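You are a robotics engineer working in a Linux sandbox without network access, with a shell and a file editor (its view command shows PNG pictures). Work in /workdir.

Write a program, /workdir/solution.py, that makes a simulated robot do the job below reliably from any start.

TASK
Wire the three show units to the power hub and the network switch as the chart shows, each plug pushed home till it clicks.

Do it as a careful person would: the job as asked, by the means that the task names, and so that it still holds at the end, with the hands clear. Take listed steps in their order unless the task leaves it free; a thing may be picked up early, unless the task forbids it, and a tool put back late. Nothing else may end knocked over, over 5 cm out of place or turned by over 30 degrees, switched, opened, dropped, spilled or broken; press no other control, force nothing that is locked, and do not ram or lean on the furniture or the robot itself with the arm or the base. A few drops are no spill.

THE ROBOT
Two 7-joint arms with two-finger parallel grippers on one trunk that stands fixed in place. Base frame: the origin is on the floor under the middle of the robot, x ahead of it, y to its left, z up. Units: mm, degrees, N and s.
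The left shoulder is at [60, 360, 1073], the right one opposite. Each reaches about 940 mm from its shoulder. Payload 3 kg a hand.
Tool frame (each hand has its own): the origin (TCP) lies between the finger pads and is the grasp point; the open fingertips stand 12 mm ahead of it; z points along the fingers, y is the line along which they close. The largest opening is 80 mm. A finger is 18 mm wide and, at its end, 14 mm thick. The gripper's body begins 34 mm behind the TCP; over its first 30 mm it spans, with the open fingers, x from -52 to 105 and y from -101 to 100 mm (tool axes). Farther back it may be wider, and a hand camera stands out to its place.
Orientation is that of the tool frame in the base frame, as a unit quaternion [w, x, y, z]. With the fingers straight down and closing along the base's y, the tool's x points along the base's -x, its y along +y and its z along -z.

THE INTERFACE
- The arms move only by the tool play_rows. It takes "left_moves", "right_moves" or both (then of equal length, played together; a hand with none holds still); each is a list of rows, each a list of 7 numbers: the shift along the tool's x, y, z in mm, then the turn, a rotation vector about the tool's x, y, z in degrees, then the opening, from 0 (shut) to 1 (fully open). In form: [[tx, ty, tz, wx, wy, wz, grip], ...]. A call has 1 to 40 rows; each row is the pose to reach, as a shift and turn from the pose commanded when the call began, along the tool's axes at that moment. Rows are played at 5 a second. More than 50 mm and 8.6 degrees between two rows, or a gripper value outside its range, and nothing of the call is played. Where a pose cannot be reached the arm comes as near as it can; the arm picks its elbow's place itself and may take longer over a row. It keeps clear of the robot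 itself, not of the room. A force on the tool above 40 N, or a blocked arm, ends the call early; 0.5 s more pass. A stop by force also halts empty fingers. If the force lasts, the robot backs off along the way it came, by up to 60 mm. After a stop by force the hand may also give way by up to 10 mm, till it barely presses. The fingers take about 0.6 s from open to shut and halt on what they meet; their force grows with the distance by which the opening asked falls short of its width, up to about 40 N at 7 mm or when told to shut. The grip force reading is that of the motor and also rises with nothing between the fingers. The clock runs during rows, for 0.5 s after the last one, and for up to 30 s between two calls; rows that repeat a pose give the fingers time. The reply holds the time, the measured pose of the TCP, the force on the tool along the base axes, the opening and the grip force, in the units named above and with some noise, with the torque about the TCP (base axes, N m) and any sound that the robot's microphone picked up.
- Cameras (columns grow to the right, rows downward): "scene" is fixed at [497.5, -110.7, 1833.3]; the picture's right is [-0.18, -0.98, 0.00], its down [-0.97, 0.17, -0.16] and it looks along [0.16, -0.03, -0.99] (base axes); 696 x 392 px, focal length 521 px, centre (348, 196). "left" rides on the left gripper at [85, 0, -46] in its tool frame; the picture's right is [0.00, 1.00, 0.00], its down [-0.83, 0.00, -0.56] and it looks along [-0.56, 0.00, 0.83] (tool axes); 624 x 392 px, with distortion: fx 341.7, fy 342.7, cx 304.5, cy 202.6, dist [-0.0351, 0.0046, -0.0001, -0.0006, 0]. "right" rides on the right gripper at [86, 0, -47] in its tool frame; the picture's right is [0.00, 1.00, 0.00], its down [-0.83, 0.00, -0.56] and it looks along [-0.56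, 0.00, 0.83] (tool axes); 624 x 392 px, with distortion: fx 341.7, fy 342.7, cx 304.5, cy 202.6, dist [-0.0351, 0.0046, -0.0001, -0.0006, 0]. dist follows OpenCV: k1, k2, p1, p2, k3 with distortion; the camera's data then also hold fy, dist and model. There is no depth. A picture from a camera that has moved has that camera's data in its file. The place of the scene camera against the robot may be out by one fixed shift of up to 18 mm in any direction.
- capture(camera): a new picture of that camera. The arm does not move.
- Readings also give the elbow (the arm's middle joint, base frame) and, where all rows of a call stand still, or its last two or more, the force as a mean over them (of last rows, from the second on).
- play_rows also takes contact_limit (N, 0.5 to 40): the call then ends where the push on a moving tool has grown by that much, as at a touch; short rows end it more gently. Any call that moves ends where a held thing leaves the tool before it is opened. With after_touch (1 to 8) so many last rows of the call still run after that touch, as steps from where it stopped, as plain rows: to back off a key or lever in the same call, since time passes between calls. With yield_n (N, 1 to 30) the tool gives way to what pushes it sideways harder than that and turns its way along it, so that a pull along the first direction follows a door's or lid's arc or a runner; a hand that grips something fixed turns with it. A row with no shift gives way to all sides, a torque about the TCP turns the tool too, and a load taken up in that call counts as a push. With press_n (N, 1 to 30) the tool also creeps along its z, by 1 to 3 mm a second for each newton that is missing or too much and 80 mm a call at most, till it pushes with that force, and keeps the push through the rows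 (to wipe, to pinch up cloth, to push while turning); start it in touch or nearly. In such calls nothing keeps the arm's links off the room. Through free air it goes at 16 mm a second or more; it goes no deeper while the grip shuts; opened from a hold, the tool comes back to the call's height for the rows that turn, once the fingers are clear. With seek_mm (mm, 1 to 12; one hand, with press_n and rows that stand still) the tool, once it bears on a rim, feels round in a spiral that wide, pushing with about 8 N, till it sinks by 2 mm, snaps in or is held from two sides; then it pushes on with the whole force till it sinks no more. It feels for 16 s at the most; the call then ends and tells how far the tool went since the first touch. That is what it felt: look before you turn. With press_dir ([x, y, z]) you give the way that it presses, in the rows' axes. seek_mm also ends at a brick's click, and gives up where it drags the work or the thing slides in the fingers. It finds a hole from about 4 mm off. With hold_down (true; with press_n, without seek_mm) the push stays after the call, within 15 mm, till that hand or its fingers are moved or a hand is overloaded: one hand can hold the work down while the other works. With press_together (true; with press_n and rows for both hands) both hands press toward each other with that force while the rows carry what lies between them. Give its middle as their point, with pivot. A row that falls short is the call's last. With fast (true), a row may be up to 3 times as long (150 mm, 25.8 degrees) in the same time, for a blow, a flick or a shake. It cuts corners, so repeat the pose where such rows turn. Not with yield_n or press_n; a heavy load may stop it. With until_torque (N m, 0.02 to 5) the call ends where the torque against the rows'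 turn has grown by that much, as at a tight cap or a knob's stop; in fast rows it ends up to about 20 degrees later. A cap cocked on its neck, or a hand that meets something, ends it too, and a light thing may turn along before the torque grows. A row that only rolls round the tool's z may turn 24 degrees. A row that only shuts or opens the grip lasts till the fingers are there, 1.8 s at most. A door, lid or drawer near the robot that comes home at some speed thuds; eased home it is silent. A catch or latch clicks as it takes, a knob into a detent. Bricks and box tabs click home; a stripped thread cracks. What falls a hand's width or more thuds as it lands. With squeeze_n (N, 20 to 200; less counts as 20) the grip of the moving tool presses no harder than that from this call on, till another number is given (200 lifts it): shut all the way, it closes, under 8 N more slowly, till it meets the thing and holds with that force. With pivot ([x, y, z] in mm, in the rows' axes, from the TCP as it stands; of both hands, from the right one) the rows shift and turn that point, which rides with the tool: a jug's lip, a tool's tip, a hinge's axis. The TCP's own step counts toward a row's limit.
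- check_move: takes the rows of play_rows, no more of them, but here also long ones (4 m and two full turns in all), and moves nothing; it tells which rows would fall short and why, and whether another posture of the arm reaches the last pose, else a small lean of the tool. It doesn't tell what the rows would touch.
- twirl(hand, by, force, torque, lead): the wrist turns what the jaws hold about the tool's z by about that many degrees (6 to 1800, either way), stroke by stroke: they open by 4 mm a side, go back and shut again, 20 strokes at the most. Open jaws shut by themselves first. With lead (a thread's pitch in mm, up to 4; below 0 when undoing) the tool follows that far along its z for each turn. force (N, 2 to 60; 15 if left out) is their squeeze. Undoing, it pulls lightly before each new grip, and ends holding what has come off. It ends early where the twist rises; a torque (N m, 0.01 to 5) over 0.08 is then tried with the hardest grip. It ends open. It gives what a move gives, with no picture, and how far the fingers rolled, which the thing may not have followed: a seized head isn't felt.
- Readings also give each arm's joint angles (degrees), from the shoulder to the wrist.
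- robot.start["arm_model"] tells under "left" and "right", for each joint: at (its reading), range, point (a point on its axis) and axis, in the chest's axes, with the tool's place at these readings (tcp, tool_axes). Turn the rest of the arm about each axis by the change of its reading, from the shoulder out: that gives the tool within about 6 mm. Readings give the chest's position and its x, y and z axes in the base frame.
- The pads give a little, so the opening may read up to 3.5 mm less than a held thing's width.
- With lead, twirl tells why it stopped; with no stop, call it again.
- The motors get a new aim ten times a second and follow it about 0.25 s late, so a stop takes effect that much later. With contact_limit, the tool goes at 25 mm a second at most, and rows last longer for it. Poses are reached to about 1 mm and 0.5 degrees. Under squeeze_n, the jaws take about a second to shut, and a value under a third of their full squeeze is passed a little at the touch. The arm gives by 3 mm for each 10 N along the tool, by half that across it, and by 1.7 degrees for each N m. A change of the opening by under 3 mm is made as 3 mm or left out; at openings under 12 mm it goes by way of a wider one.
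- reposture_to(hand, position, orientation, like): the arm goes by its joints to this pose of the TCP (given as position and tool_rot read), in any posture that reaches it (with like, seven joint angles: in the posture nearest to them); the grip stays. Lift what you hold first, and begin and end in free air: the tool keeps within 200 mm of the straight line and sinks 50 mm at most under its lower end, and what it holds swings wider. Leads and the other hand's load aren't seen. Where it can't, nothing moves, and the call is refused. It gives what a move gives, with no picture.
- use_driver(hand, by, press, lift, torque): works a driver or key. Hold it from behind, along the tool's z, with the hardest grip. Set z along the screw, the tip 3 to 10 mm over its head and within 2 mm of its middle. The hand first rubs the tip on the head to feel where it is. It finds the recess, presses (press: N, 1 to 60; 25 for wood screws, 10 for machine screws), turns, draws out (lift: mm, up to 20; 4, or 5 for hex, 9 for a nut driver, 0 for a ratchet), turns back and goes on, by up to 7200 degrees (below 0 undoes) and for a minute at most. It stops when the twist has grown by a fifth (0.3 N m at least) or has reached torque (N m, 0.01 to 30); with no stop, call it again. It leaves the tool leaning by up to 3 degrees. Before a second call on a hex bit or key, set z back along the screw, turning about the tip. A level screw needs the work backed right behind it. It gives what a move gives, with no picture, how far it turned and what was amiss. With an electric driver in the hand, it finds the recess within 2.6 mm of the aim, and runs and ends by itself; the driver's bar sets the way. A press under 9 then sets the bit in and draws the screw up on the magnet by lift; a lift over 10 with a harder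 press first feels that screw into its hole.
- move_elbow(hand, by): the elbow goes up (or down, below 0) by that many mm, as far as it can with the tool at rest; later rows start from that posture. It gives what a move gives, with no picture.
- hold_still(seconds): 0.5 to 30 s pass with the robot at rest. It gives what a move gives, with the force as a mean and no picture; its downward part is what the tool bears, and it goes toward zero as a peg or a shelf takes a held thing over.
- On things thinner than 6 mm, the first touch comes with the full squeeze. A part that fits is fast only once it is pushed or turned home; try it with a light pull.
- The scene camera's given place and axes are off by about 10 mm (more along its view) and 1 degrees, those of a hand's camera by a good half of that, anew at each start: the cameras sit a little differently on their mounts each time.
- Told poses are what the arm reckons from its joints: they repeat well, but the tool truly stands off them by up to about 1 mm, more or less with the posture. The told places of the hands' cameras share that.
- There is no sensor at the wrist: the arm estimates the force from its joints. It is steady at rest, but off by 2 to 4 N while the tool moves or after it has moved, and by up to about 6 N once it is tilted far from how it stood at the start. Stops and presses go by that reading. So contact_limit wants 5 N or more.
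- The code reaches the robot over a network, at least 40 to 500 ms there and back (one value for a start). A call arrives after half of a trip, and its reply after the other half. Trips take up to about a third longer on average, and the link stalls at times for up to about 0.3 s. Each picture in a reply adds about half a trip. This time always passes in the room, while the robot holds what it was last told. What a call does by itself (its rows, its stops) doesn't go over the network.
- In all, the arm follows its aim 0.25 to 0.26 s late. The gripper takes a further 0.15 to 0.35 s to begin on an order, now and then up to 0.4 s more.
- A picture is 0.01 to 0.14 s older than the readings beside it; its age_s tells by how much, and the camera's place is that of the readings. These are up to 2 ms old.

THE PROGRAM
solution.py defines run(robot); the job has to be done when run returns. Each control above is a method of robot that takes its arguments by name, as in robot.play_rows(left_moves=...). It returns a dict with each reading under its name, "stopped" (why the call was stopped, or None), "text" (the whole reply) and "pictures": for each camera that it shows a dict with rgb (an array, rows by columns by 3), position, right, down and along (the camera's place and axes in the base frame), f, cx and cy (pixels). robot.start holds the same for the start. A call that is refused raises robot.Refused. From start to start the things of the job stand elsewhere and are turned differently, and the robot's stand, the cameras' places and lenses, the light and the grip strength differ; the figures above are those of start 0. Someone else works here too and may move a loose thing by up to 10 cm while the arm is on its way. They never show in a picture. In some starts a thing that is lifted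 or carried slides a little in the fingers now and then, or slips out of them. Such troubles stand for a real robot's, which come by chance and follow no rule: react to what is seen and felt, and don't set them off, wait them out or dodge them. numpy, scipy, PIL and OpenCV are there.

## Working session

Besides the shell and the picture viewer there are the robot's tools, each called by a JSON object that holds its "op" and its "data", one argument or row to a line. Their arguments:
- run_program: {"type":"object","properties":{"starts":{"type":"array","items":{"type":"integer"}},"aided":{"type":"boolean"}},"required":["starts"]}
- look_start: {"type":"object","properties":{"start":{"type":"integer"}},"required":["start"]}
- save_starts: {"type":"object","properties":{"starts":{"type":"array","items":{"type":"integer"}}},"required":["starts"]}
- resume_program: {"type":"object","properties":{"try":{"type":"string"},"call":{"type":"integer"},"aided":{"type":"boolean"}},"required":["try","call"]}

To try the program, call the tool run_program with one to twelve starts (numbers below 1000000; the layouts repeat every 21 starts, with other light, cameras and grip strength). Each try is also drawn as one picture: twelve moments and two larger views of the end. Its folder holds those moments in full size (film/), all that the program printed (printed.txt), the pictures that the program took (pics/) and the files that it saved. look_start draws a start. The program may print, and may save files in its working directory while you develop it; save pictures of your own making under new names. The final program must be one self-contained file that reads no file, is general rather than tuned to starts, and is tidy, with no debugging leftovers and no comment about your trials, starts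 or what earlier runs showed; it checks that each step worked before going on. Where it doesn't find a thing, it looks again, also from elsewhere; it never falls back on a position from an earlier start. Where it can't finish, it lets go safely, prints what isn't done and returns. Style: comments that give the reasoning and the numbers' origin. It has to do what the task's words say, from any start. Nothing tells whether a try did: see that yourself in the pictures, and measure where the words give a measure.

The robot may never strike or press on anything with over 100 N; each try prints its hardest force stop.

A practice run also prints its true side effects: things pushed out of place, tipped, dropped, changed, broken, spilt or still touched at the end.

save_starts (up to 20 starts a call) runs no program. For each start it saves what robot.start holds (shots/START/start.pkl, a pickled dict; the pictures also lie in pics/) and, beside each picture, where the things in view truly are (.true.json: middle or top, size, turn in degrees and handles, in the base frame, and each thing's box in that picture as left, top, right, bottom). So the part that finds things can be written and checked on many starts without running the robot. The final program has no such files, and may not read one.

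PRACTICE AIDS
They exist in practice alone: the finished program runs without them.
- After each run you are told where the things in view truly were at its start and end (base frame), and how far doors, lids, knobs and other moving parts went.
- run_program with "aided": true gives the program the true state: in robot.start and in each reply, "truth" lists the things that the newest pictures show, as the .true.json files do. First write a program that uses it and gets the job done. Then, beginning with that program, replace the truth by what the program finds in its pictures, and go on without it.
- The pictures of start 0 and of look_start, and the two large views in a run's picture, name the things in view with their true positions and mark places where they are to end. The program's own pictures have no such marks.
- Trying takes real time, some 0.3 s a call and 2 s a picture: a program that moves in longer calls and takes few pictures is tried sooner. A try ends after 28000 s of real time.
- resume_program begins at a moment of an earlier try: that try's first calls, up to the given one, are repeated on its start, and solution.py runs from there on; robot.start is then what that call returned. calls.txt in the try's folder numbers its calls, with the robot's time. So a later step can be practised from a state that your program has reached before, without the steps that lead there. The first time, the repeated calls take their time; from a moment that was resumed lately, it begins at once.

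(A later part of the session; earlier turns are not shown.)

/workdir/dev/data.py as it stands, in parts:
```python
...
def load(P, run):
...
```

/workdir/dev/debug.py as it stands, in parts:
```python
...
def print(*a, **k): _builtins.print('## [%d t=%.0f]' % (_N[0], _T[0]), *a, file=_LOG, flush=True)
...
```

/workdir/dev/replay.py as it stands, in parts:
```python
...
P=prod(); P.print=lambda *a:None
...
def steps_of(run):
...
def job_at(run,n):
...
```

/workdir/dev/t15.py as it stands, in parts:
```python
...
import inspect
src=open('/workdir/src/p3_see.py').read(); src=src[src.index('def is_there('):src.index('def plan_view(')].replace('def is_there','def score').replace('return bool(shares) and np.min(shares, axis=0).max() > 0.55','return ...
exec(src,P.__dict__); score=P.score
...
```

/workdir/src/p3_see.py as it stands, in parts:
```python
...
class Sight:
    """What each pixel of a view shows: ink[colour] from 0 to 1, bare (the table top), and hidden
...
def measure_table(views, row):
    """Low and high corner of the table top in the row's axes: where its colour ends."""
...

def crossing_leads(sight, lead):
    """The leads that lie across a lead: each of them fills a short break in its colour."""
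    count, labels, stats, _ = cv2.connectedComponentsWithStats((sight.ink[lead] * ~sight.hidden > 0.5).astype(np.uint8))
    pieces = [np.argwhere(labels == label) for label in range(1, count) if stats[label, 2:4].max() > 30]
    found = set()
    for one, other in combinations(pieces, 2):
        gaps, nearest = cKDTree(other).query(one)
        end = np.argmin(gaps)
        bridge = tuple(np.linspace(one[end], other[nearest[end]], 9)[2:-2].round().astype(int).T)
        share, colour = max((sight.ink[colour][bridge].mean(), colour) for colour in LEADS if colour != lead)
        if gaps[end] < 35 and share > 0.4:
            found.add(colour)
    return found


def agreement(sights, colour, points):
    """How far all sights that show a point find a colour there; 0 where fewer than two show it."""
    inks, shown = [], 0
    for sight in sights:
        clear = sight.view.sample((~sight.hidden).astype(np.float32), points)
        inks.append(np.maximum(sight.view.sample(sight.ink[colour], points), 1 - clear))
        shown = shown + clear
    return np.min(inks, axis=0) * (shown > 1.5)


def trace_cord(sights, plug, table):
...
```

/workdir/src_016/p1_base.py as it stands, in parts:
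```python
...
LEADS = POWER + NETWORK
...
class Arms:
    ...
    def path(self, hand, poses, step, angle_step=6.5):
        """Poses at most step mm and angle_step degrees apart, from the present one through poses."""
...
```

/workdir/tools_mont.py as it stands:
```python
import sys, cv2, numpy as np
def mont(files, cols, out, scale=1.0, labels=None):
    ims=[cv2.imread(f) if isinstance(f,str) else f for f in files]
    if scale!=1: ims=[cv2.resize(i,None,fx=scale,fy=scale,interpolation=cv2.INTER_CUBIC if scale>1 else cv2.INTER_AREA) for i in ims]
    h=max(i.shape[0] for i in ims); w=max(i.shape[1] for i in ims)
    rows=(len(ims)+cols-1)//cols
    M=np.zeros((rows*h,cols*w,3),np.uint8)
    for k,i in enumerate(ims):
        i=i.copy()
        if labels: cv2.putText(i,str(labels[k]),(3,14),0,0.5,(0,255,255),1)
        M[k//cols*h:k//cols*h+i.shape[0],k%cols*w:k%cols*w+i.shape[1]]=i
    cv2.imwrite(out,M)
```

```bash
cd /workdir && cat dev/debug.py; cat build.sh; cat dev/replay.py; cat dev/t16.py; cat dev/sum.sh
```

```text
# ======== development harness (not part of the final program)
import pickle as _pickle, sys as _sys, time as _time, builtins as _builtins
_LOG = open('log.txt', 'w'); _VIEWS = []; _N = [0]; _T = [0.0]; _T0 = _time.time()
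def print(*a, **k): _builtins.print('## [%d t=%.0f]' % (_N[0], _T[0]), *a, file=_LOG, flush=True)
class _Spy:
    def __init__(s, r): s._r = r; s.start = r.start; s.Refused = r.Refused
    def __getattr__(s, name):
        def call(**k):
            _N[0] += 1
            fr = _sys._getframe(1); names = []
            while fr is not None and len(names) < 10: names.append(fr.f_code.co_name); fr = fr.f_back
            who = [f for f in names if f not in ('call', 'go', 'play', 'grip', 'look', 'travel', 'send', 'can_reach', '_spy_look', 'wrapped', '<dictcomp>', '<listcomp>', '<genexpr>')][:1]
            r = getattr(s._r, name)(**k); _T[0] = r.get('t', _T[0]); s.truth = r.get('truth')
            if name == 'capture':
                _builtins.print(_N[0], 'pic', k['camera'], who[0], file=_LOG, flush=True)
            else:
                hs = [h for h in HANDS if h + '_moves' in k] or [k.get('hand', 'left')]; h = hs[0]
                ex = [l[:150] if 'as much as was asked' not in l else 'touch' for l in r['text'].split('\n') if not l.startswith(('left_', 'right_', 'chest', 't:')) and 'joints allow' not in l]
                o = {a: b for a, b in k.items() if 'moves' not in a and a not in ('press_dir', 'pivot')}
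                if name == 'check_move': _builtins.print(_N[0], 'check', h, ex, file=_LOG, flush=True)
                else: _builtins.print(_N[0], who[0] if who else '', '+'.join(hs), o or '', 't', r['t'], r[h + '_position'], 'F', r[h + '_wrist_force'], 'gap', r[h + '_finger_gap'], ex or '', file=_LOG, flush=True)
            return r
        return call
_look = Arms.look
def _spy_look(self, hand):
    v = _look(self, hand); v.n = _N[0]
    _VIEWS.append(dict(n=_N[0], hand=hand, shot={k: x for k, x in v.shot.items() if k != 'rgb'}, fix=self.camera_fix[hand].copy(), tool=v.tool, gap=v.gap,
                       who=_sys._getframe(1).f_code.co_name, truth=self.robot.truth, tag=getattr(self, 'tag', None)))
    return v
Arms.look = _spy_look
_ROWS = {}; _calibrate = calibrate
def calibrate(arms, hand, middle):
    r = _calibrate(arms, hand, middle); _ROWS[hand] = (r.origin + [0, 0, SOCKET_HEIGHT], r.heading); print('row', hand, r.origin.round(1), round(r.heading, 2), arms.camera_fix[hand].round(2)); return r
np.set_printoptions(precision=1, suppress=True)
def _f(x): return '[' + ' '.join('%.1f' % v for v in x) + ']'
Plug.__repr__ = lambda p: '%s%s h%.0f t%.1f r%.0f m%.2f' % (p.lead, _f(p.centre), p.heading, p.tilt, p.roll, p.match)
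def _lean(axes):
    h = Arms.split('left', axes)[0]; z = attitude(h).T @ axes[:, 2]; return 'h%.0f p%.0f r%.0f' % (wrap(h), np.degrees(np.arctan2(z[0], -z[2])), np.degrees(np.arcsin(z[1])))
Grasp.__repr__ = lambda g: '%s %s %s w%.1f q%.1f %s c%.1f' % (g.hand, _f(g.position), _lean(g.axes), g.width, g.depth, 'DIRECT' if g.direct else 'move' if g.width else 'rake', g.cost)
Step.__repr__ = lambda s: '%s %r -> %s%s c%.1f' % (s.hand, s.plug, s.socket, ' DRAG' * s.drag + ' ASIDE' * s.aside, s.cost)
def _logged(owner, name, label):
    fn = getattr(owner, name) if owner else globals()[name]
    def wrapped(*a, **k):
        r = fn(*a, **k); print(label, r); return r
    if owner: setattr(owner, name, wrapped)
    else: globals()[name] = wrapped
_logged(Job, 'choose', 'step'); _logged(None, 'measure_plug', 'measured'); _logged(Job, 'find_grasp', 'grasp')
_inspect = Job.inspect; _JOB = []
def _spy_inspect(self):
    before = set(self.seated); proud = _inspect(self); _JOB[:] = [self]
    print('inspected', {k: round(float(x), 1) for k, x in proud.items()})
    for name in before - set(proud): print('unseated', name)
    return proud
Job.inspect = _spy_inspect
_run = run
def run(robot):
    spy = _Spy(robot)
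    try:
        _run(spy)
        if _JOB: _JOB[0].picture_table(LOOKOUTS[0])
    finally:
        _pickle.dump(dict(views=_VIEWS, rows=_ROWS, extra=globals().get('_EXTRA')), open('log.pkl', 'wb'))
        print('END real %.0f cpu %.0f' % (_time.time() - _T0, _time.process_time()))
#!/bin/sh
cd /workdir && cat src/p*.py dev/debug.py $1 > solution.py && python3 -m py_compile solution.py
"""Rebuild a Job at one of a run's steps from its stored pictures."""
import sys,re; sys.path[:0]=['/workdir','/workdir/dev']
from data import *
np.set_printoptions(precision=1,suppress=True)
P=prod(); P.print=lambda *a:None
def _f(x): return '[' + ' '.join('%.1f' % v for v in x) + ']'
P.Plug.__repr__ = lambda p: '%s%s h%.0f t%.1f r%.0f m%.2f' % (p.lead, _f(p.centre), p.heading, p.tilt, p.roll, p.match)
def _lean(axes):
    h = P.Arms.split('left', axes)[0]; z = P.attitude(h).T @ axes[:, 2]; return 'h%.0f p%.0f r%.0f' % (P.wrap(h), np.degrees(np.arctan2(z[0], -z[2])), np.degrees(np.arcsin(z[1])))
P.Grasp.__repr__ = lambda g: '%s %s %s w%.1f q%.1f %s c%.1f' % (g.hand, _f(g.position), _lean(g.axes), g.width, g.depth, 'DIRECT' if g.direct else 'move' if g.width else 'rake', g.cost)
P.Step.__repr__ = lambda s: '%s %r -> %s%s c%.1f' % (s.hand, s.plug, s.socket, ' DRAG' * s.drag + ' ASIDE' * s.aside, s.cost)
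_cache={}
def steps_of(run):
    out=[]; seated=set(); cur=None
    for l in open(f'/workdir/runs/{run}/log.txt'):
        m=re.match(r'## \[(\d+) t=\d+\] step (\w+) (\w+)\[(.*?)\] h(\S+) .*?-> (.*?)( DRAG)?( ASIDE)? c',l)
        if m:
            cur=dict(n=int(m[1]),hand=m[2],lead=m[3],centre=np.array(m[4].split(),float),heading=float(m[5]),socket=m[6],drag=bool(m[7]),seated=set(seated)); out.append(cur)
        elif cur and 'push_home' in l and 'heard: snap' in l: seated.add(cur['socket'])
        elif l.startswith('##') and 'unseated' in l: seated.discard(l.split('unseated ')[1].strip())
    return out
class FakeArms:
    def can_reach(s,*a): return True
def job_at(run,n):
    if run not in _cache: _cache.clear(); _cache[run]=load(P,run)
    views,rows,_=_cache[run]
    S=steps_of(run); st=next(s for s in S if s['n']>=n); n=st['n']; nxt=min([s['n'] for s in S if s['n']>n]+[1e9])
    J=P.Job.__new__(P.Job); arms=P.Arms; P.Arms=lambda r:FakeArms(); P.Job.__init__(J,None); P.Arms=arms
    J.rows=rows; J.seated=set(st['seated'])
    first=[v for v in views if v.who in('<listcomp>','picture_table')][:4]; J.table=P.measure_table(first,rows['left'])
    O=[]
    for v in reversed([v for v in views if v.n<=n]):
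        if v.who not in('<listcomp>','picture_table'): break
        O.insert(0,v)
    batches=[O[i:i+4] for i in range(0,len(O),4)]
    def picture_table(k):
        b=batches.pop(0) if batches else []
        return [P.Sight(v,rows[v.hand],J.table) for v in b]
    J.picture_table=picture_table
    close=[v for v in views if n<v.n<nxt and v.who=='look_closely']
    def look_closely(hand,centre,heading,stands):
        r=[P.Sight(v,rows[v.hand],J.table) for v in close[:len(stands)]]; del close[:len(stands)]; return r
    J.look_closely=look_closely; J.close=close
    J.survey(P.LOOKOUTS[:2])
    plug=P.Plug(st['lead'],st['centre'],st['heading'])
    return J,P.Step(0,st['hand'],plug,st['socket'],None,st['drag'])
def draw(sight,pts,col,im=None):
    im=sight.view.rgb[...,::-1].copy() if im is None else im
    for p in sight.view.project(np.asarray(pts).reshape(-1,3)): cv2.circle(im,(int(p[0]),int(p[1])),1,col,-1)
    return im
"""Chooser's terms at steps; picture of the survey."""
from replay import *
from tools_mont import mont
ims=[];lab=[]
for a in sys.argv[1:]:
    run,n=a.split(':'); J,st=job_at(run,int(n)); row=J.rows['left']; print(a,'was',st.plug.lead,st.socket)
    for lead,ends in J.loose.items():
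        print('  ',lead,[tuple(row.local(p.centre)[:2].round().astype(int).tolist()) for p in ends],'under',J.lying_on(lead),'way',[(c,e[1]) for c,e in J.in_the_way(lead)])
    print('  ->',J.choose())
    O=[s.view for s in J.sights[:4]]
    xs=np.arange(10,-280,-1.3); ys=np.arange(480,-480,-1.3); cells=P.grid(xs,ys,[3]).reshape(len(xs),len(ys),3); pts=row.world(cells)
    best=np.argmin([np.where(v.shows(pts),np.linalg.norm(pts-v.origin,axis=-1),1e5) for v in O],axis=0)
    im=np.choose(best[...,None],[v.sample(v.rgb,pts) for v in O])[...,::-1].copy(); ims.append(im); lab.append(a[4:])
mont(ims,2,'/workdir/v/a.png',1,lab)
#!/bin/sh
cd /workdir; for r in runs/$1_*; do echo ${r#runs/} $(grep -E "Stopped|All twelve" $r/log.txt | cut -c4-150) steps $(grep -c "] step" $r/log.txt) pop $(grep -c "heard:.*pop" $r/log.txt) unseated $(grep -c unseated $r/log.txt) thud $(grep -c thud $r/log.txt) lost $(grep -c "left the tool" $r/log.txt); done
```

```bash
cd /workdir && sed -i "s/elif cur and 'push_home' in l and 'heard: snap' in l/elif cur and (' press ' in l or 'push_home' in l) and 'heard: snap' in l/" dev/replay.py && cat dev/data.py | head -40; ls runs | grep -E "^01[56]"; cat dev/steps.py; python3 dev/steps.py 016_start115 2>&1 | head -40
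```

```text
"""Load a run's views with the production classes."""
import pickle, glob, os, sys, numpy as np, cv2
from PIL import Image
def prod(parts=('p1_base','p2_row','p3_see','p4_plan','p5_job')):
    g = {'__name__': 'prod'}
    import types
    m = types.ModuleType('prod'); sys.modules['prod'] = m
    for p in parts:
        f = f'/workdir/src/{p}.py'
        if os.path.exists(f): exec(compile(open(f).read(), f, 'exec'), m.__dict__)
    return m
def load(P, run):
    d = pickle.load(open(f'/workdir/runs/{run}/log.pkl', 'rb'))
    pics = [f for f in sorted(glob.glob(f'/workdir/runs/{run}/pics/*.png'), key=lambda f: int(os.path.basename(f).split('_')[0])) if not os.path.basename(f).startswith('000')]
    assert len(pics) == len(d['views']), (len(pics), len(d['views']))
    views = []
    for v, f in zip(d['views'], pics):
        shot = dict(v['shot'], rgb=np.array(Image.open(f).convert('RGB')))
        w = P.View(shot, v['fix']); w.__dict__.update({k: v[k] for k in ('hand', 'tool', 'gap', 'who', 'truth', 'tag', 'n')}); w.file = f
        views.append(w)
    rows = {h: P.Row(*r) for h, r in d['rows'].items()}
    return views, rows, d.get('extra')
015_start100
015_start103
015_start106
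015_start110
015_start111
015_start114
015_start116
015_start118
015_start119
015_start120
015_start122
015_start125
016_start105
016_start107
016_start108
016_start109
016_start112
016_start113
016_start115
016_start117
016_start123
016_start127
016_start135
016_start146
"""One line per step."""
import sys,re
for run in sys.argv[1:]:
    L=open(f'/workdir/runs/{run}/log.txt').read().split('\n'); cur=None; out=[]
    for l in L:
        m=re.match(r'## \[(\d+) t=(\d+)\] (\w+) ?(.*)',l)
        if m:
            if m[3]=='step': cur=[f'{m[1]:>4s} '+re.sub(r' t0.0 r0|\.\d(?=[ \]])| c-?[\d.]+$','',m[4]).replace('left ','L ').replace('right ','R ')]; out.append(cur)
            elif m[3]=='measured': cur.append('| '+re.sub(r'^\w+\[\S+ \S+ (\S+)\] h\S+',r'z\1',m[4]))
            elif m[3]=='grasp': cur.append('| '+re.sub(r'^\w+ \[.*?\] h\S+ ','',m[4]).replace('DIRECT','D'))
            elif m[3] not in ('row','inspected'): cur=[l[3:140]]; out.append(cur)
        elif cur is not None and l and l.split()[1]!='pic':
            w=l.split()[1]; g=re.search(r'gap ([\d.]+)',l)
            if 'seek_mm' in l or 'press_n' in l: cur.append('SNAP' if 'snap' in l else 'nosnap')
            if w in ('lay_down','turn_over','draw_out','rake') and w not in cur: cur.append(w)
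            if w=='pick' and g and not any(c.startswith('gap') for c in cur) and float(g[1])<16.5 and 'contact' not in l and prev_pick: cur.append('gap'+g[1])
            prev_pick = w=='touch_down' and 'contact' in l
            if 'passed its limit' in l: cur.append('FORCE:'+w)
            if 'left the' in l or 'no longer' in l: cur.append('LOST:'+w)
            if 'thud' in l: cur.append('thud')
            if 'pop' in l: cur.append('POP:'+w)
            if w=='press_again' and w not in cur: cur.append(w)
            if 'touch' in l and w in ('push_home','lay_down','draw_out','turn_over') and 'press_n' not in l and "': 7}" not in l: cur.append('touch:'+w)
    print('==',run)
    for c in out: print(' '.join(c))
== 016_start115
  43 L red[738 378 745] h92 m0.76 -> hub 12 V DRAG | z744.1 t0.5 r0 m0.86 | p10 r0 w10.2 q3.3 D c0.1 gap8.8 draw_out SNAP
  67 L red[686 66 745] h-28 m0.85 -> server power | z745.0 t0.0 r0 m0.87 | p10 r0 w10.2 q4.2 D c0.0 gap9.0 SNAP
  91 L white[710 13 745] h-85 m0.89 -> node power | z746.4 t-0.4 r0 m0.57 | p4 r11 w10.2 q3.0 move c11.5 gap8.8 lay_down
 115 L white[620 0 745] h-109 m0.90 -> node power | z746.5 t0.6 r0 m0.57 | p23 r-0 w10.2 q4.1 D c0.5 gap8.8 SNAP
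 139 L white[683 274 745] h83 m0.80 -> hub 19 V | z745.6 t-2.1 r0 m0.58 | p8 r-0 w10.2 q5.0 move c10.3 gap8.8 lay_down
 169 L white[720 -37 745] h-37 m0.17 -> hub 19 V | None
 188 R yellow[658 -278 745] h-91 m0.65 -> switch 1 ASIDE | z746.8 t-0.3 r3 m0.68 | p10 r-0 w14.0 q5.0 D c0.0 gap13.1 lay_down
 212 L white[672 119 745] h48 m0.41 -> hub 19 V | z747.7 t-14.1 r0 m0.51 | p-4 r0 w10.2 q4.7 D c1.4 gap8.8 nosnap nosnap lay_down
 240 L white[654 41 745] h-66 m0.86 -> hub 19 V | z747.9 t0.8 r0 m0.60 | p5 r-0 w10.2 q3.5 D c0.3 gap8.8 LOST:pick
 261 L white[601 43 745] h-95 m0.85 -> hub 19 V | z748.3 t11.3 r0 m0.45 | p21 r-8 w10.2 q2.0 D c1.2 gap8.7 SNAP
 285 R green[728 -58 745] h88 m0.53 -> node network | z746.4 t-0.8 r4 m0.77 | p3 r-14 w14.0 q0.5 D c2.8 gap12.7 nosnap SNAP FORCE:press
 309 R green[704 -405 745] h-72 m0.57 -> switch 2 | z746.7 t-0.6 r-2 m0.77 | p3 r8 w14.0 q2.9 D c0.8 gap13.3 SNAP
 333 L yellow[632 113 745] h99 m0.54 -> server network | z744.8 t-1.1 r-1 m0.64 | p9 r-4 w14.0 q2.1 D c3.2 gap13.3 SNAP
 356 R yellow[661 -364 745] h-80 m0.53 -> switch 1 | z746.7 t-0.1 r1 m0.69 | p10 r-0 w14.0 q4.8 D c0.0 gap13.1 SNAP
 379 R black[553 -338 745] h-81 m0.77 -> miner power | z746.6 t0.9 r0 m0.72 | p11 r0 w10.2 q4.5 D c0.0 gap8.8 SNAP
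 403 L black[614 243 745] h81 m0.65 -> hub 5 V | z744.9 t1.0 r0 m0.82 | p11 r-0 w10.2 q4.0 D c0.0 gap8.7 SNAP
 426 R blue[657 34 745] h71 m0.63 -> miner network | z746.8 t-2.6 r2 m0.82 | p1 r8 w14.0 q3.2 D c1.0 gap13.3 SNAP
 449 R blue[578 -437 745] h-96 m0.80 -> switch 3 | z746.7 t0.3 r-1 m0.82 | p10 r-0 w14.0 q4.8 D c0.0 gap13.1 SNAP
[489 t=957] unseated hub 5 V
 501 None
 535 None
 569 None
 603 None
[625 t=1122] Stopped: the remaining plugs are not in sight. Not plugged in: hub 5 V
[632 t=1131] END real 1169 cpu 91
```

```bash
cd /workdir/dev && python3 t16.py 016_start115:379 016_start115:426 016_start115:43 016_start115:285 2>&1 | tail -40
```

```text
016_start115:379 was black miner power
   blue [(-218, 75), (-177, -285)] under set() way []
   black [(-247, -288), (-185, 293)] under set() way []
  -> right black[553.1 -338.8 745.2] h-81 t0.0 r0 m0.77 -> miner power c12.3
016_start115:426 was blue miner network
   blue [(-181, -267), (-142, 86)] under set() way []
  -> right blue[657.8 34.9 745.2] h71 t0.0 r0 m0.63 -> miner network c11.4
016_start115:43 was red hub 12 V
   yellow [(-141, -217), (-135, 298)] under set() way [(np.float64(8.0), 'server power'), (np.float64(2.5), 'node power')]
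   green [(-71, -8), (-75, -423)] under set() way [(np.float64(2.5), 'switch 1')]
   blue [(-218, 74), (-177, -285)] under set() way [(np.float64(2.5), 'switch 1')]
   red [(-60, 429), (-45, 77)] under set() way [(np.float64(8.0), 'server network')]
   white [(-88, 64), (-100, 432)] under set() way []
   black [(-247, -288), (-184, 292)] under set() way [(np.float64(8.0), 'hub 12 V'), (np.float64(8.0), 'hub 19 V')]
  -> left white[711.1 13.4 745.2] h-88 t0.0 r0 m0.88 -> node power c5.9
016_start115:285 was green node network
   yellow [(-167, 164), (-139, -349)] under set() way []
   green [(-71, -8), (-75, -423)] under set() way []
   blue [(-218, 74), (-177, -285)] under set() way []
   black [(-247, -288), (-185, 293)] under set() way []
  -> right green[728.5 -58.9 745.2] h88 t0.0 r0 m0.53 -> node network c6.5
```

View /workdir/v/a.png

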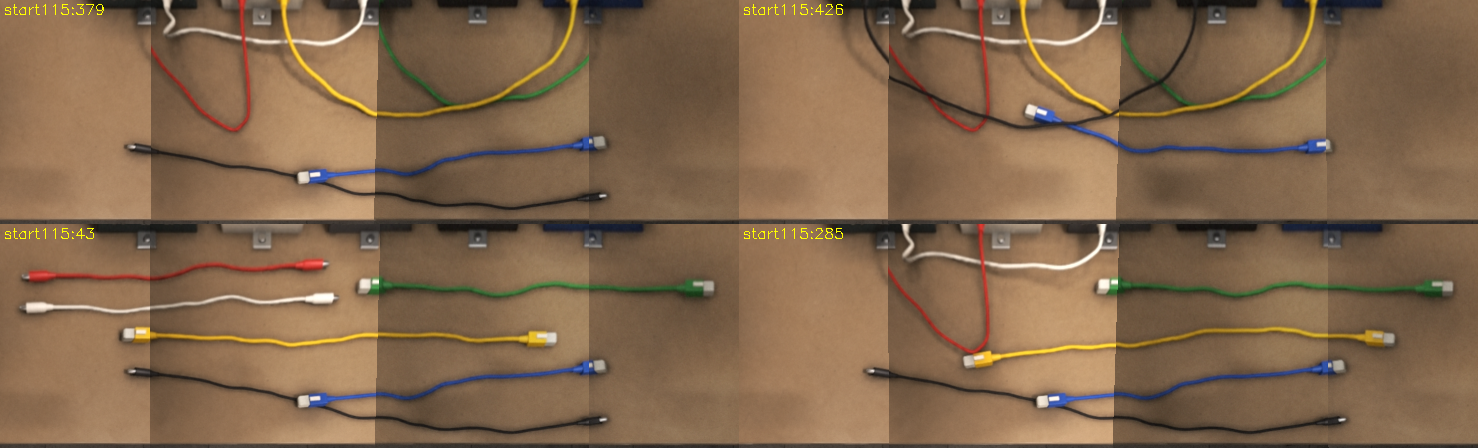

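```bash
cd /workdir/dev && cat > t17.py <<'EOF'
"""Old and new crossing detection over all surveys of runs."""
from replay import *
from scipy.spatial import cKDTree
from itertools import combinations
import pickle
def new_crossing(sight, lead, dbg=None):
    count, labels, stats, _ = cv2.connectedComponentsWithStats((sight.ink[lead] * ~sight.hidden > 0.5).astype(np.uint8))
    pieces = [np.argwhere(labels == label) for label in range(1, count) if stats[label, 2:4].max() > 30]
    br=[]
    for (i,one),(j,other) in combinations(enumerate(pieces), 2):
        gaps, nearest = cKDTree(other).query(one)
        end = np.argmin(gaps); br.append((gaps[end],i,j,one[end],other[nearest[end]]))
    grp=list(range(len(pieces))); found=[]
    for gap,i,j,a,b in sorted(br,key=lambda x:x[0]):
        if grp[i]==grp[j]: continue
        grp=[grp[i] if g==grp[j] else g for g in grp]
        bridge = tuple(np.linspace(a,b,15)[2:-2].round().astype(int).T)
        sh={c:cv2.dilate(sight.ink[c],np.ones((5,5)))[bridge].mean() for c in P.LEADS if c!=lead}
        bare=sight.bare[bridge].mean()
        found.append((gap,sh,bare,a,b))
    return found
if __name__=='__main__':
    out=[]
    for run in sys.argv[1:]:
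        for st in steps_of(run):
            J,_=job_at(run,st['n'])
            for lead in J.loose:
                for k,s in enumerate(J.sights[:4]):
                    old=P.crossing_leads(s,lead)
                    for gap,sh,bare,a,b in new_crossing(s,lead):
                        c=max(sh,key=sh.get)
                        if gap<110 and sh[c]>0.15:
                            m=((a+b)//2); im=cv2.copyMakeBorder(s.view.rgb[...,::-1].copy(),60,60,60,60,0)
                            for p in (a,b): cv2.circle(im,(int(p[1])+60,int(p[0])+60),2,(255,0,255),1)
                            out.append(dict(run=run,n=st['n'],lead=lead,k=k,gap=gap,sh=sh,bare=bare,old=old,loose=set(J.loose),im=im[m[0]+20:m[0]+100,m[1]:m[1]+120].copy()))
        print(run,len(out),flush=True)
    pickle.dump(out,open('/workdir/v/cross_%s.pkl'%sys.argv[1],'wb'))
EOF
(time python3 t17.py 016_start115 016_start127 016_start109 016_start108 016_start105 016_start107 > /tmp/a.txt 2>&1 &  python3 t17.py 015_start106 015_start125 015_start111 015_start114 016_start123 016_start135 > /tmp/b.txt 2>&1; wait); cat /tmp/a.txt /tmp/b.txt
```

```text
016_start115 81
016_start127 206
016_start109 329
016_start108 433
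016_start105 552
016_start107 620
015_start106 132
015_start125 204
015_start111 284
015_start114 457
016_start123 504
016_start135 737
real	5m35.301s
user	5m21.881s
sys	0m5.403s
```

```bash
cd /workdir/dev && cat > t18.py <<'EOF'
import pickle,glob,sys,numpy as np,cv2
sys.path[:0]=['/workdir']
from tools_mont import mont
D=[d for f in sorted(glob.glob('/workdir/v/cross_*.pkl')) for d in pickle.load(open(f,'rb'))]
seen=set(); U=[]
for d in D:
    sh=dict(d['sh']); 
    if 'white' in sh: sh['white']*=0.6
    if 'black' in sh: sh['black']*=0.7
    c=max(sh,key=sh.get); d['c']=c; d['s']=sh[c]
    key=(d['run'],d['lead'],c,d['k'],round(d['gap']/8))
    if key in seen: continue
    seen.add(key); U.append(d)
print(len(D),len(U))
sel=[d for d in U if eval(sys.argv[1])]
print(len(sel))
rng=np.random.default_rng(0)
if len(sel)>72: sel=[sel[i] for i in sorted(rng.choice(len(sel),72,replace=False))]
ims=[]
for d in sel:
    im=cv2.resize(d['im'],None,fx=1.4,fy=1.4,interpolation=cv2.INTER_CUBIC)
    cv2.putText(im,'%s<%s %.2f g%.0f b%.1f'%(d['lead'][:3],d['c'][:3],d['s'],d['gap'],d['bare']),(1,10),0,0.38,(255,255,255),1)
    ims.append(im)
while len(ims)%9: ims.append(ims[0]*0)
cv2.imwrite('/workdir/v/a.png',np.vstack([np.hstack(ims[i:i+9]) for i in range(0,len(ims),9)]))
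EOF
python3 t18.py "d['c'] not in d['old'] and d['c'] in d['loose'] and d['s']>0.4"
```

```text
1357 598
149
```

View /workdir/v/a.png

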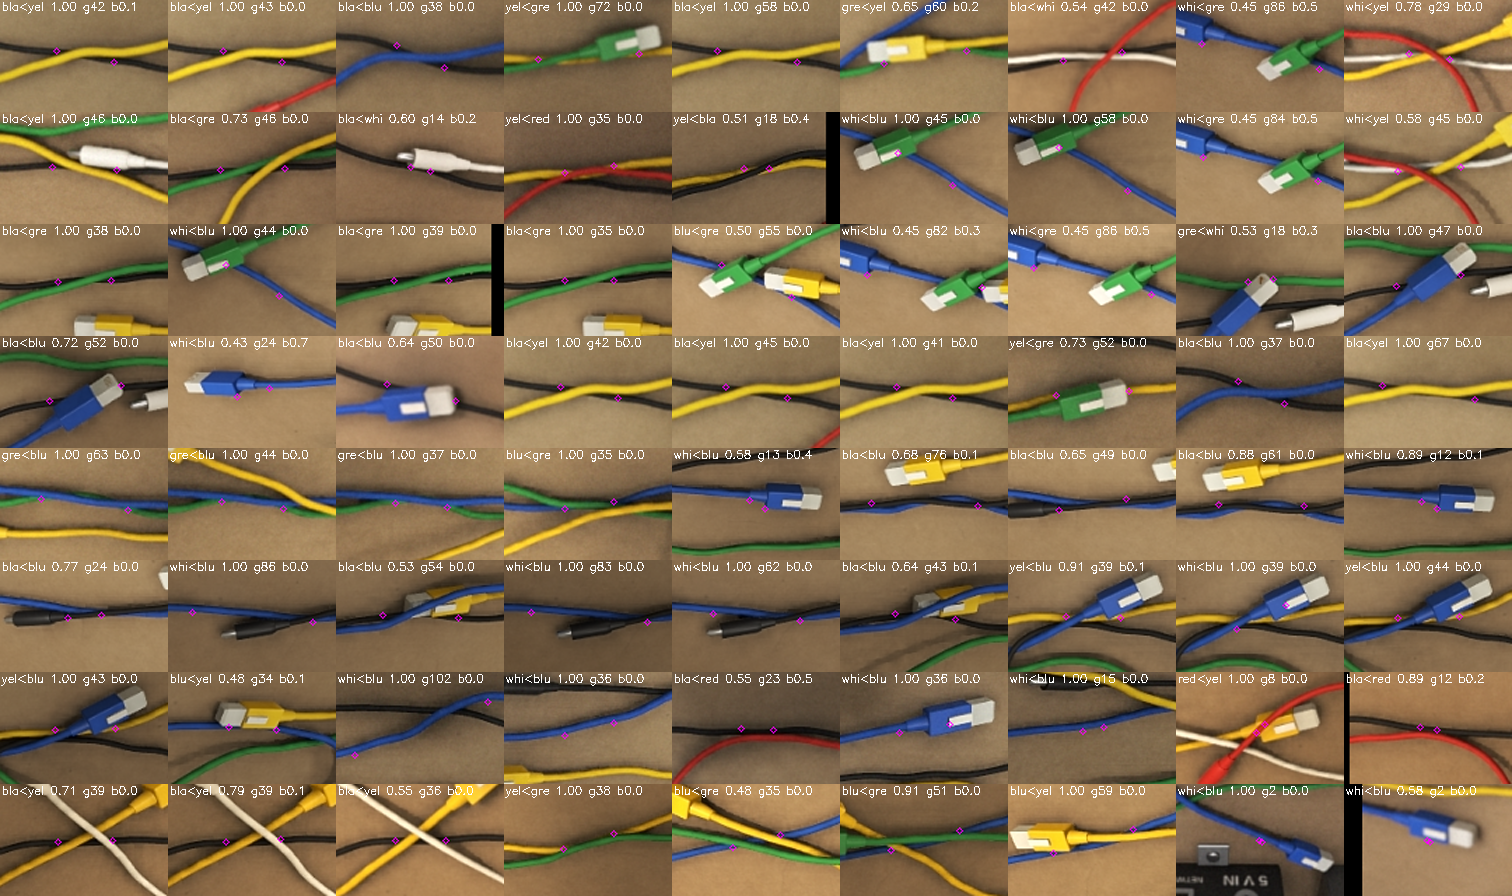

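```bash
cd /workdir && python3 - <<'EOF'
import re
p='src/p3_see.py'; s=open(p).read()
old=s[s.index('def crossing_leads'):s.index('def agreement')]
new='''def crossing_leads(sight, lead):
    """The leads that lie across a lead: each of them fills a break in its colour. The pieces are joined
    by the shortest bridges, of up to 80 pixels: a shallow crossing, or the length of a plug. They are
    thinned first, which drops the pale edges of other leads and makes a bridge start mid-cord."""
    mask = cv2.erode((sight.ink[lead] * ~sight.hidden > 0.5).astype(np.uint8), np.ones((3, 3)))
    count, labels, stats, _ = cv2.connectedComponentsWithStats(mask)
    pieces = [np.argwhere(labels == label) for label in range(1, count) if stats[label, 2:4].max() > 26]
    bridges = []
    for i, j in combinations(range(len(pieces)), 2):
        gaps, nearest = cKDTree(pieces[j]).query(pieces[i])
        bridges.append((gaps.min(), i, j, np.linspace(pieces[i][gaps.argmin()], pieces[j][nearest[gaps.argmin()]], 15)))
    found, groups = set(), np.arange(len(pieces))
    for gap, i, j, line in sorted(bridges, key=lambda bridge: bridge[0]):
        if gap < 80 and groups[i] != groups[j]:
            groups[groups == groups[j]] = groups[i]
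            pixels = tuple(line[2:-2].round().astype(int).T)
            # A network plug's tip passes for white, and shade for black, so these two count less.
            share, colour = max((sight.ink[colour][pixels].mean() * (0.6 if colour in ('white', 'black') else 1), colour)
                                for colour in LEADS if colour != lead)
            if share > 0.3 and sight.bare[pixels].mean() < 0.2:
                found.add(colour)
    return found


'''
open(p,'w').write(s.replace(old,new))
EOF
cd dev && cat > t17.py <<'EOF'
"""Crossing detection over all surveys of runs; stores crops."""
from replay import *
import pickle, inspect
src=open('/workdir/src/p3_see.py').read(); src=src[src.index('def crossing_leads'):src.index('def agreement')]
src=src.replace("            if share > 0.3 and","            DBG.append((gap,share,colour,sight.bare[pixels].mean(),line[0],line[-1]))\n            if share > 0.3 and")
P.DBG=[]; exec(src,P.__dict__)
out=[]
for run in sys.argv[1:]:
    views,rows,_=load(P,run); O=[v for v in views if v.who in('<listcomp>','picture_table')]; table=P.measure_table(O[:4],rows['left'])
    for k,v in enumerate(O):
        if (k//4)%2: continue
        s=P.Sight(v,rows[v.hand],table)
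        for lead in P.LEADS:
            P.DBG.clear(); P.crossing_leads(s,lead)
            for gap,share,c,bare,a,b in P.DBG:
                m=((a+b)//2).astype(int); im=cv2.copyMakeBorder(s.view.rgb[...,::-1].copy(),60,60,60,60,0)
                for p in (a,b): cv2.circle(im,(int(p[1])+60,int(p[0])+60),2,(255,0,255),1)
                out.append(dict(run=run,n=v.n,lead=lead,k=k%4,gap=gap,sh={c:share},bare=bare,im=im[m[0]+20:m[0]+100,m[1]:m[1]+120].copy()))
    print(run,len(out),flush=True)
pickle.dump(out,open('/workdir/v/cross_%s.pkl'%sys.argv[1],'wb'))
EOF
sed -i "/sh\['white'\]\*=/d;/sh\['black'\]\*=/d" t18.py
(time python3 t17.py 016_start115 016_start127 016_start109 016_start108 016_start105 016_start107 > /tmp/a.txt 2>&1 &  python3 t17.py 015_start106 015_start125 015_start111 015_start114 016_start123 016_start135 > /tmp/b.txt 2>&1; wait); cat /tmp/a.txt /tmp/b.txt | tail -3;  python3 t18.py "d['s']>0.3 and d['bare']<0.2"
```

```text
015_start114 714
016_start123 810
016_start135 977
1720 956
347
real	0m49.558s
user	0m46.464s
sys	0m1.036s
```

View /workdir/v/a.png

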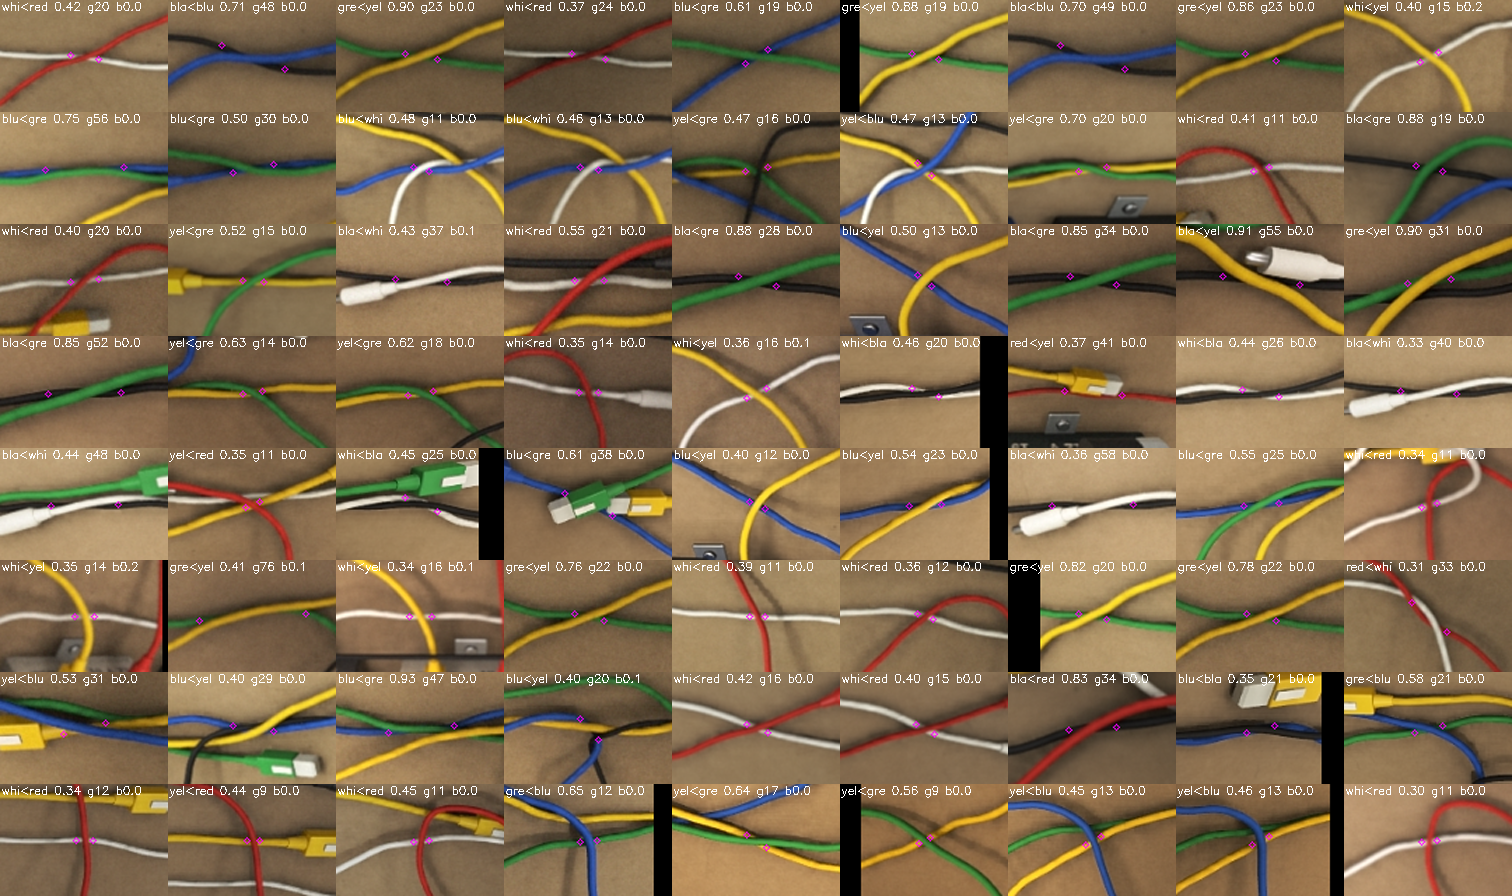

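```bash
cd /workdir/dev && python3 t18.py "d['s']>0.1 and not (d['s']>0.3 and d['bare']<0.2)"
```

```text
1720 956
173
```

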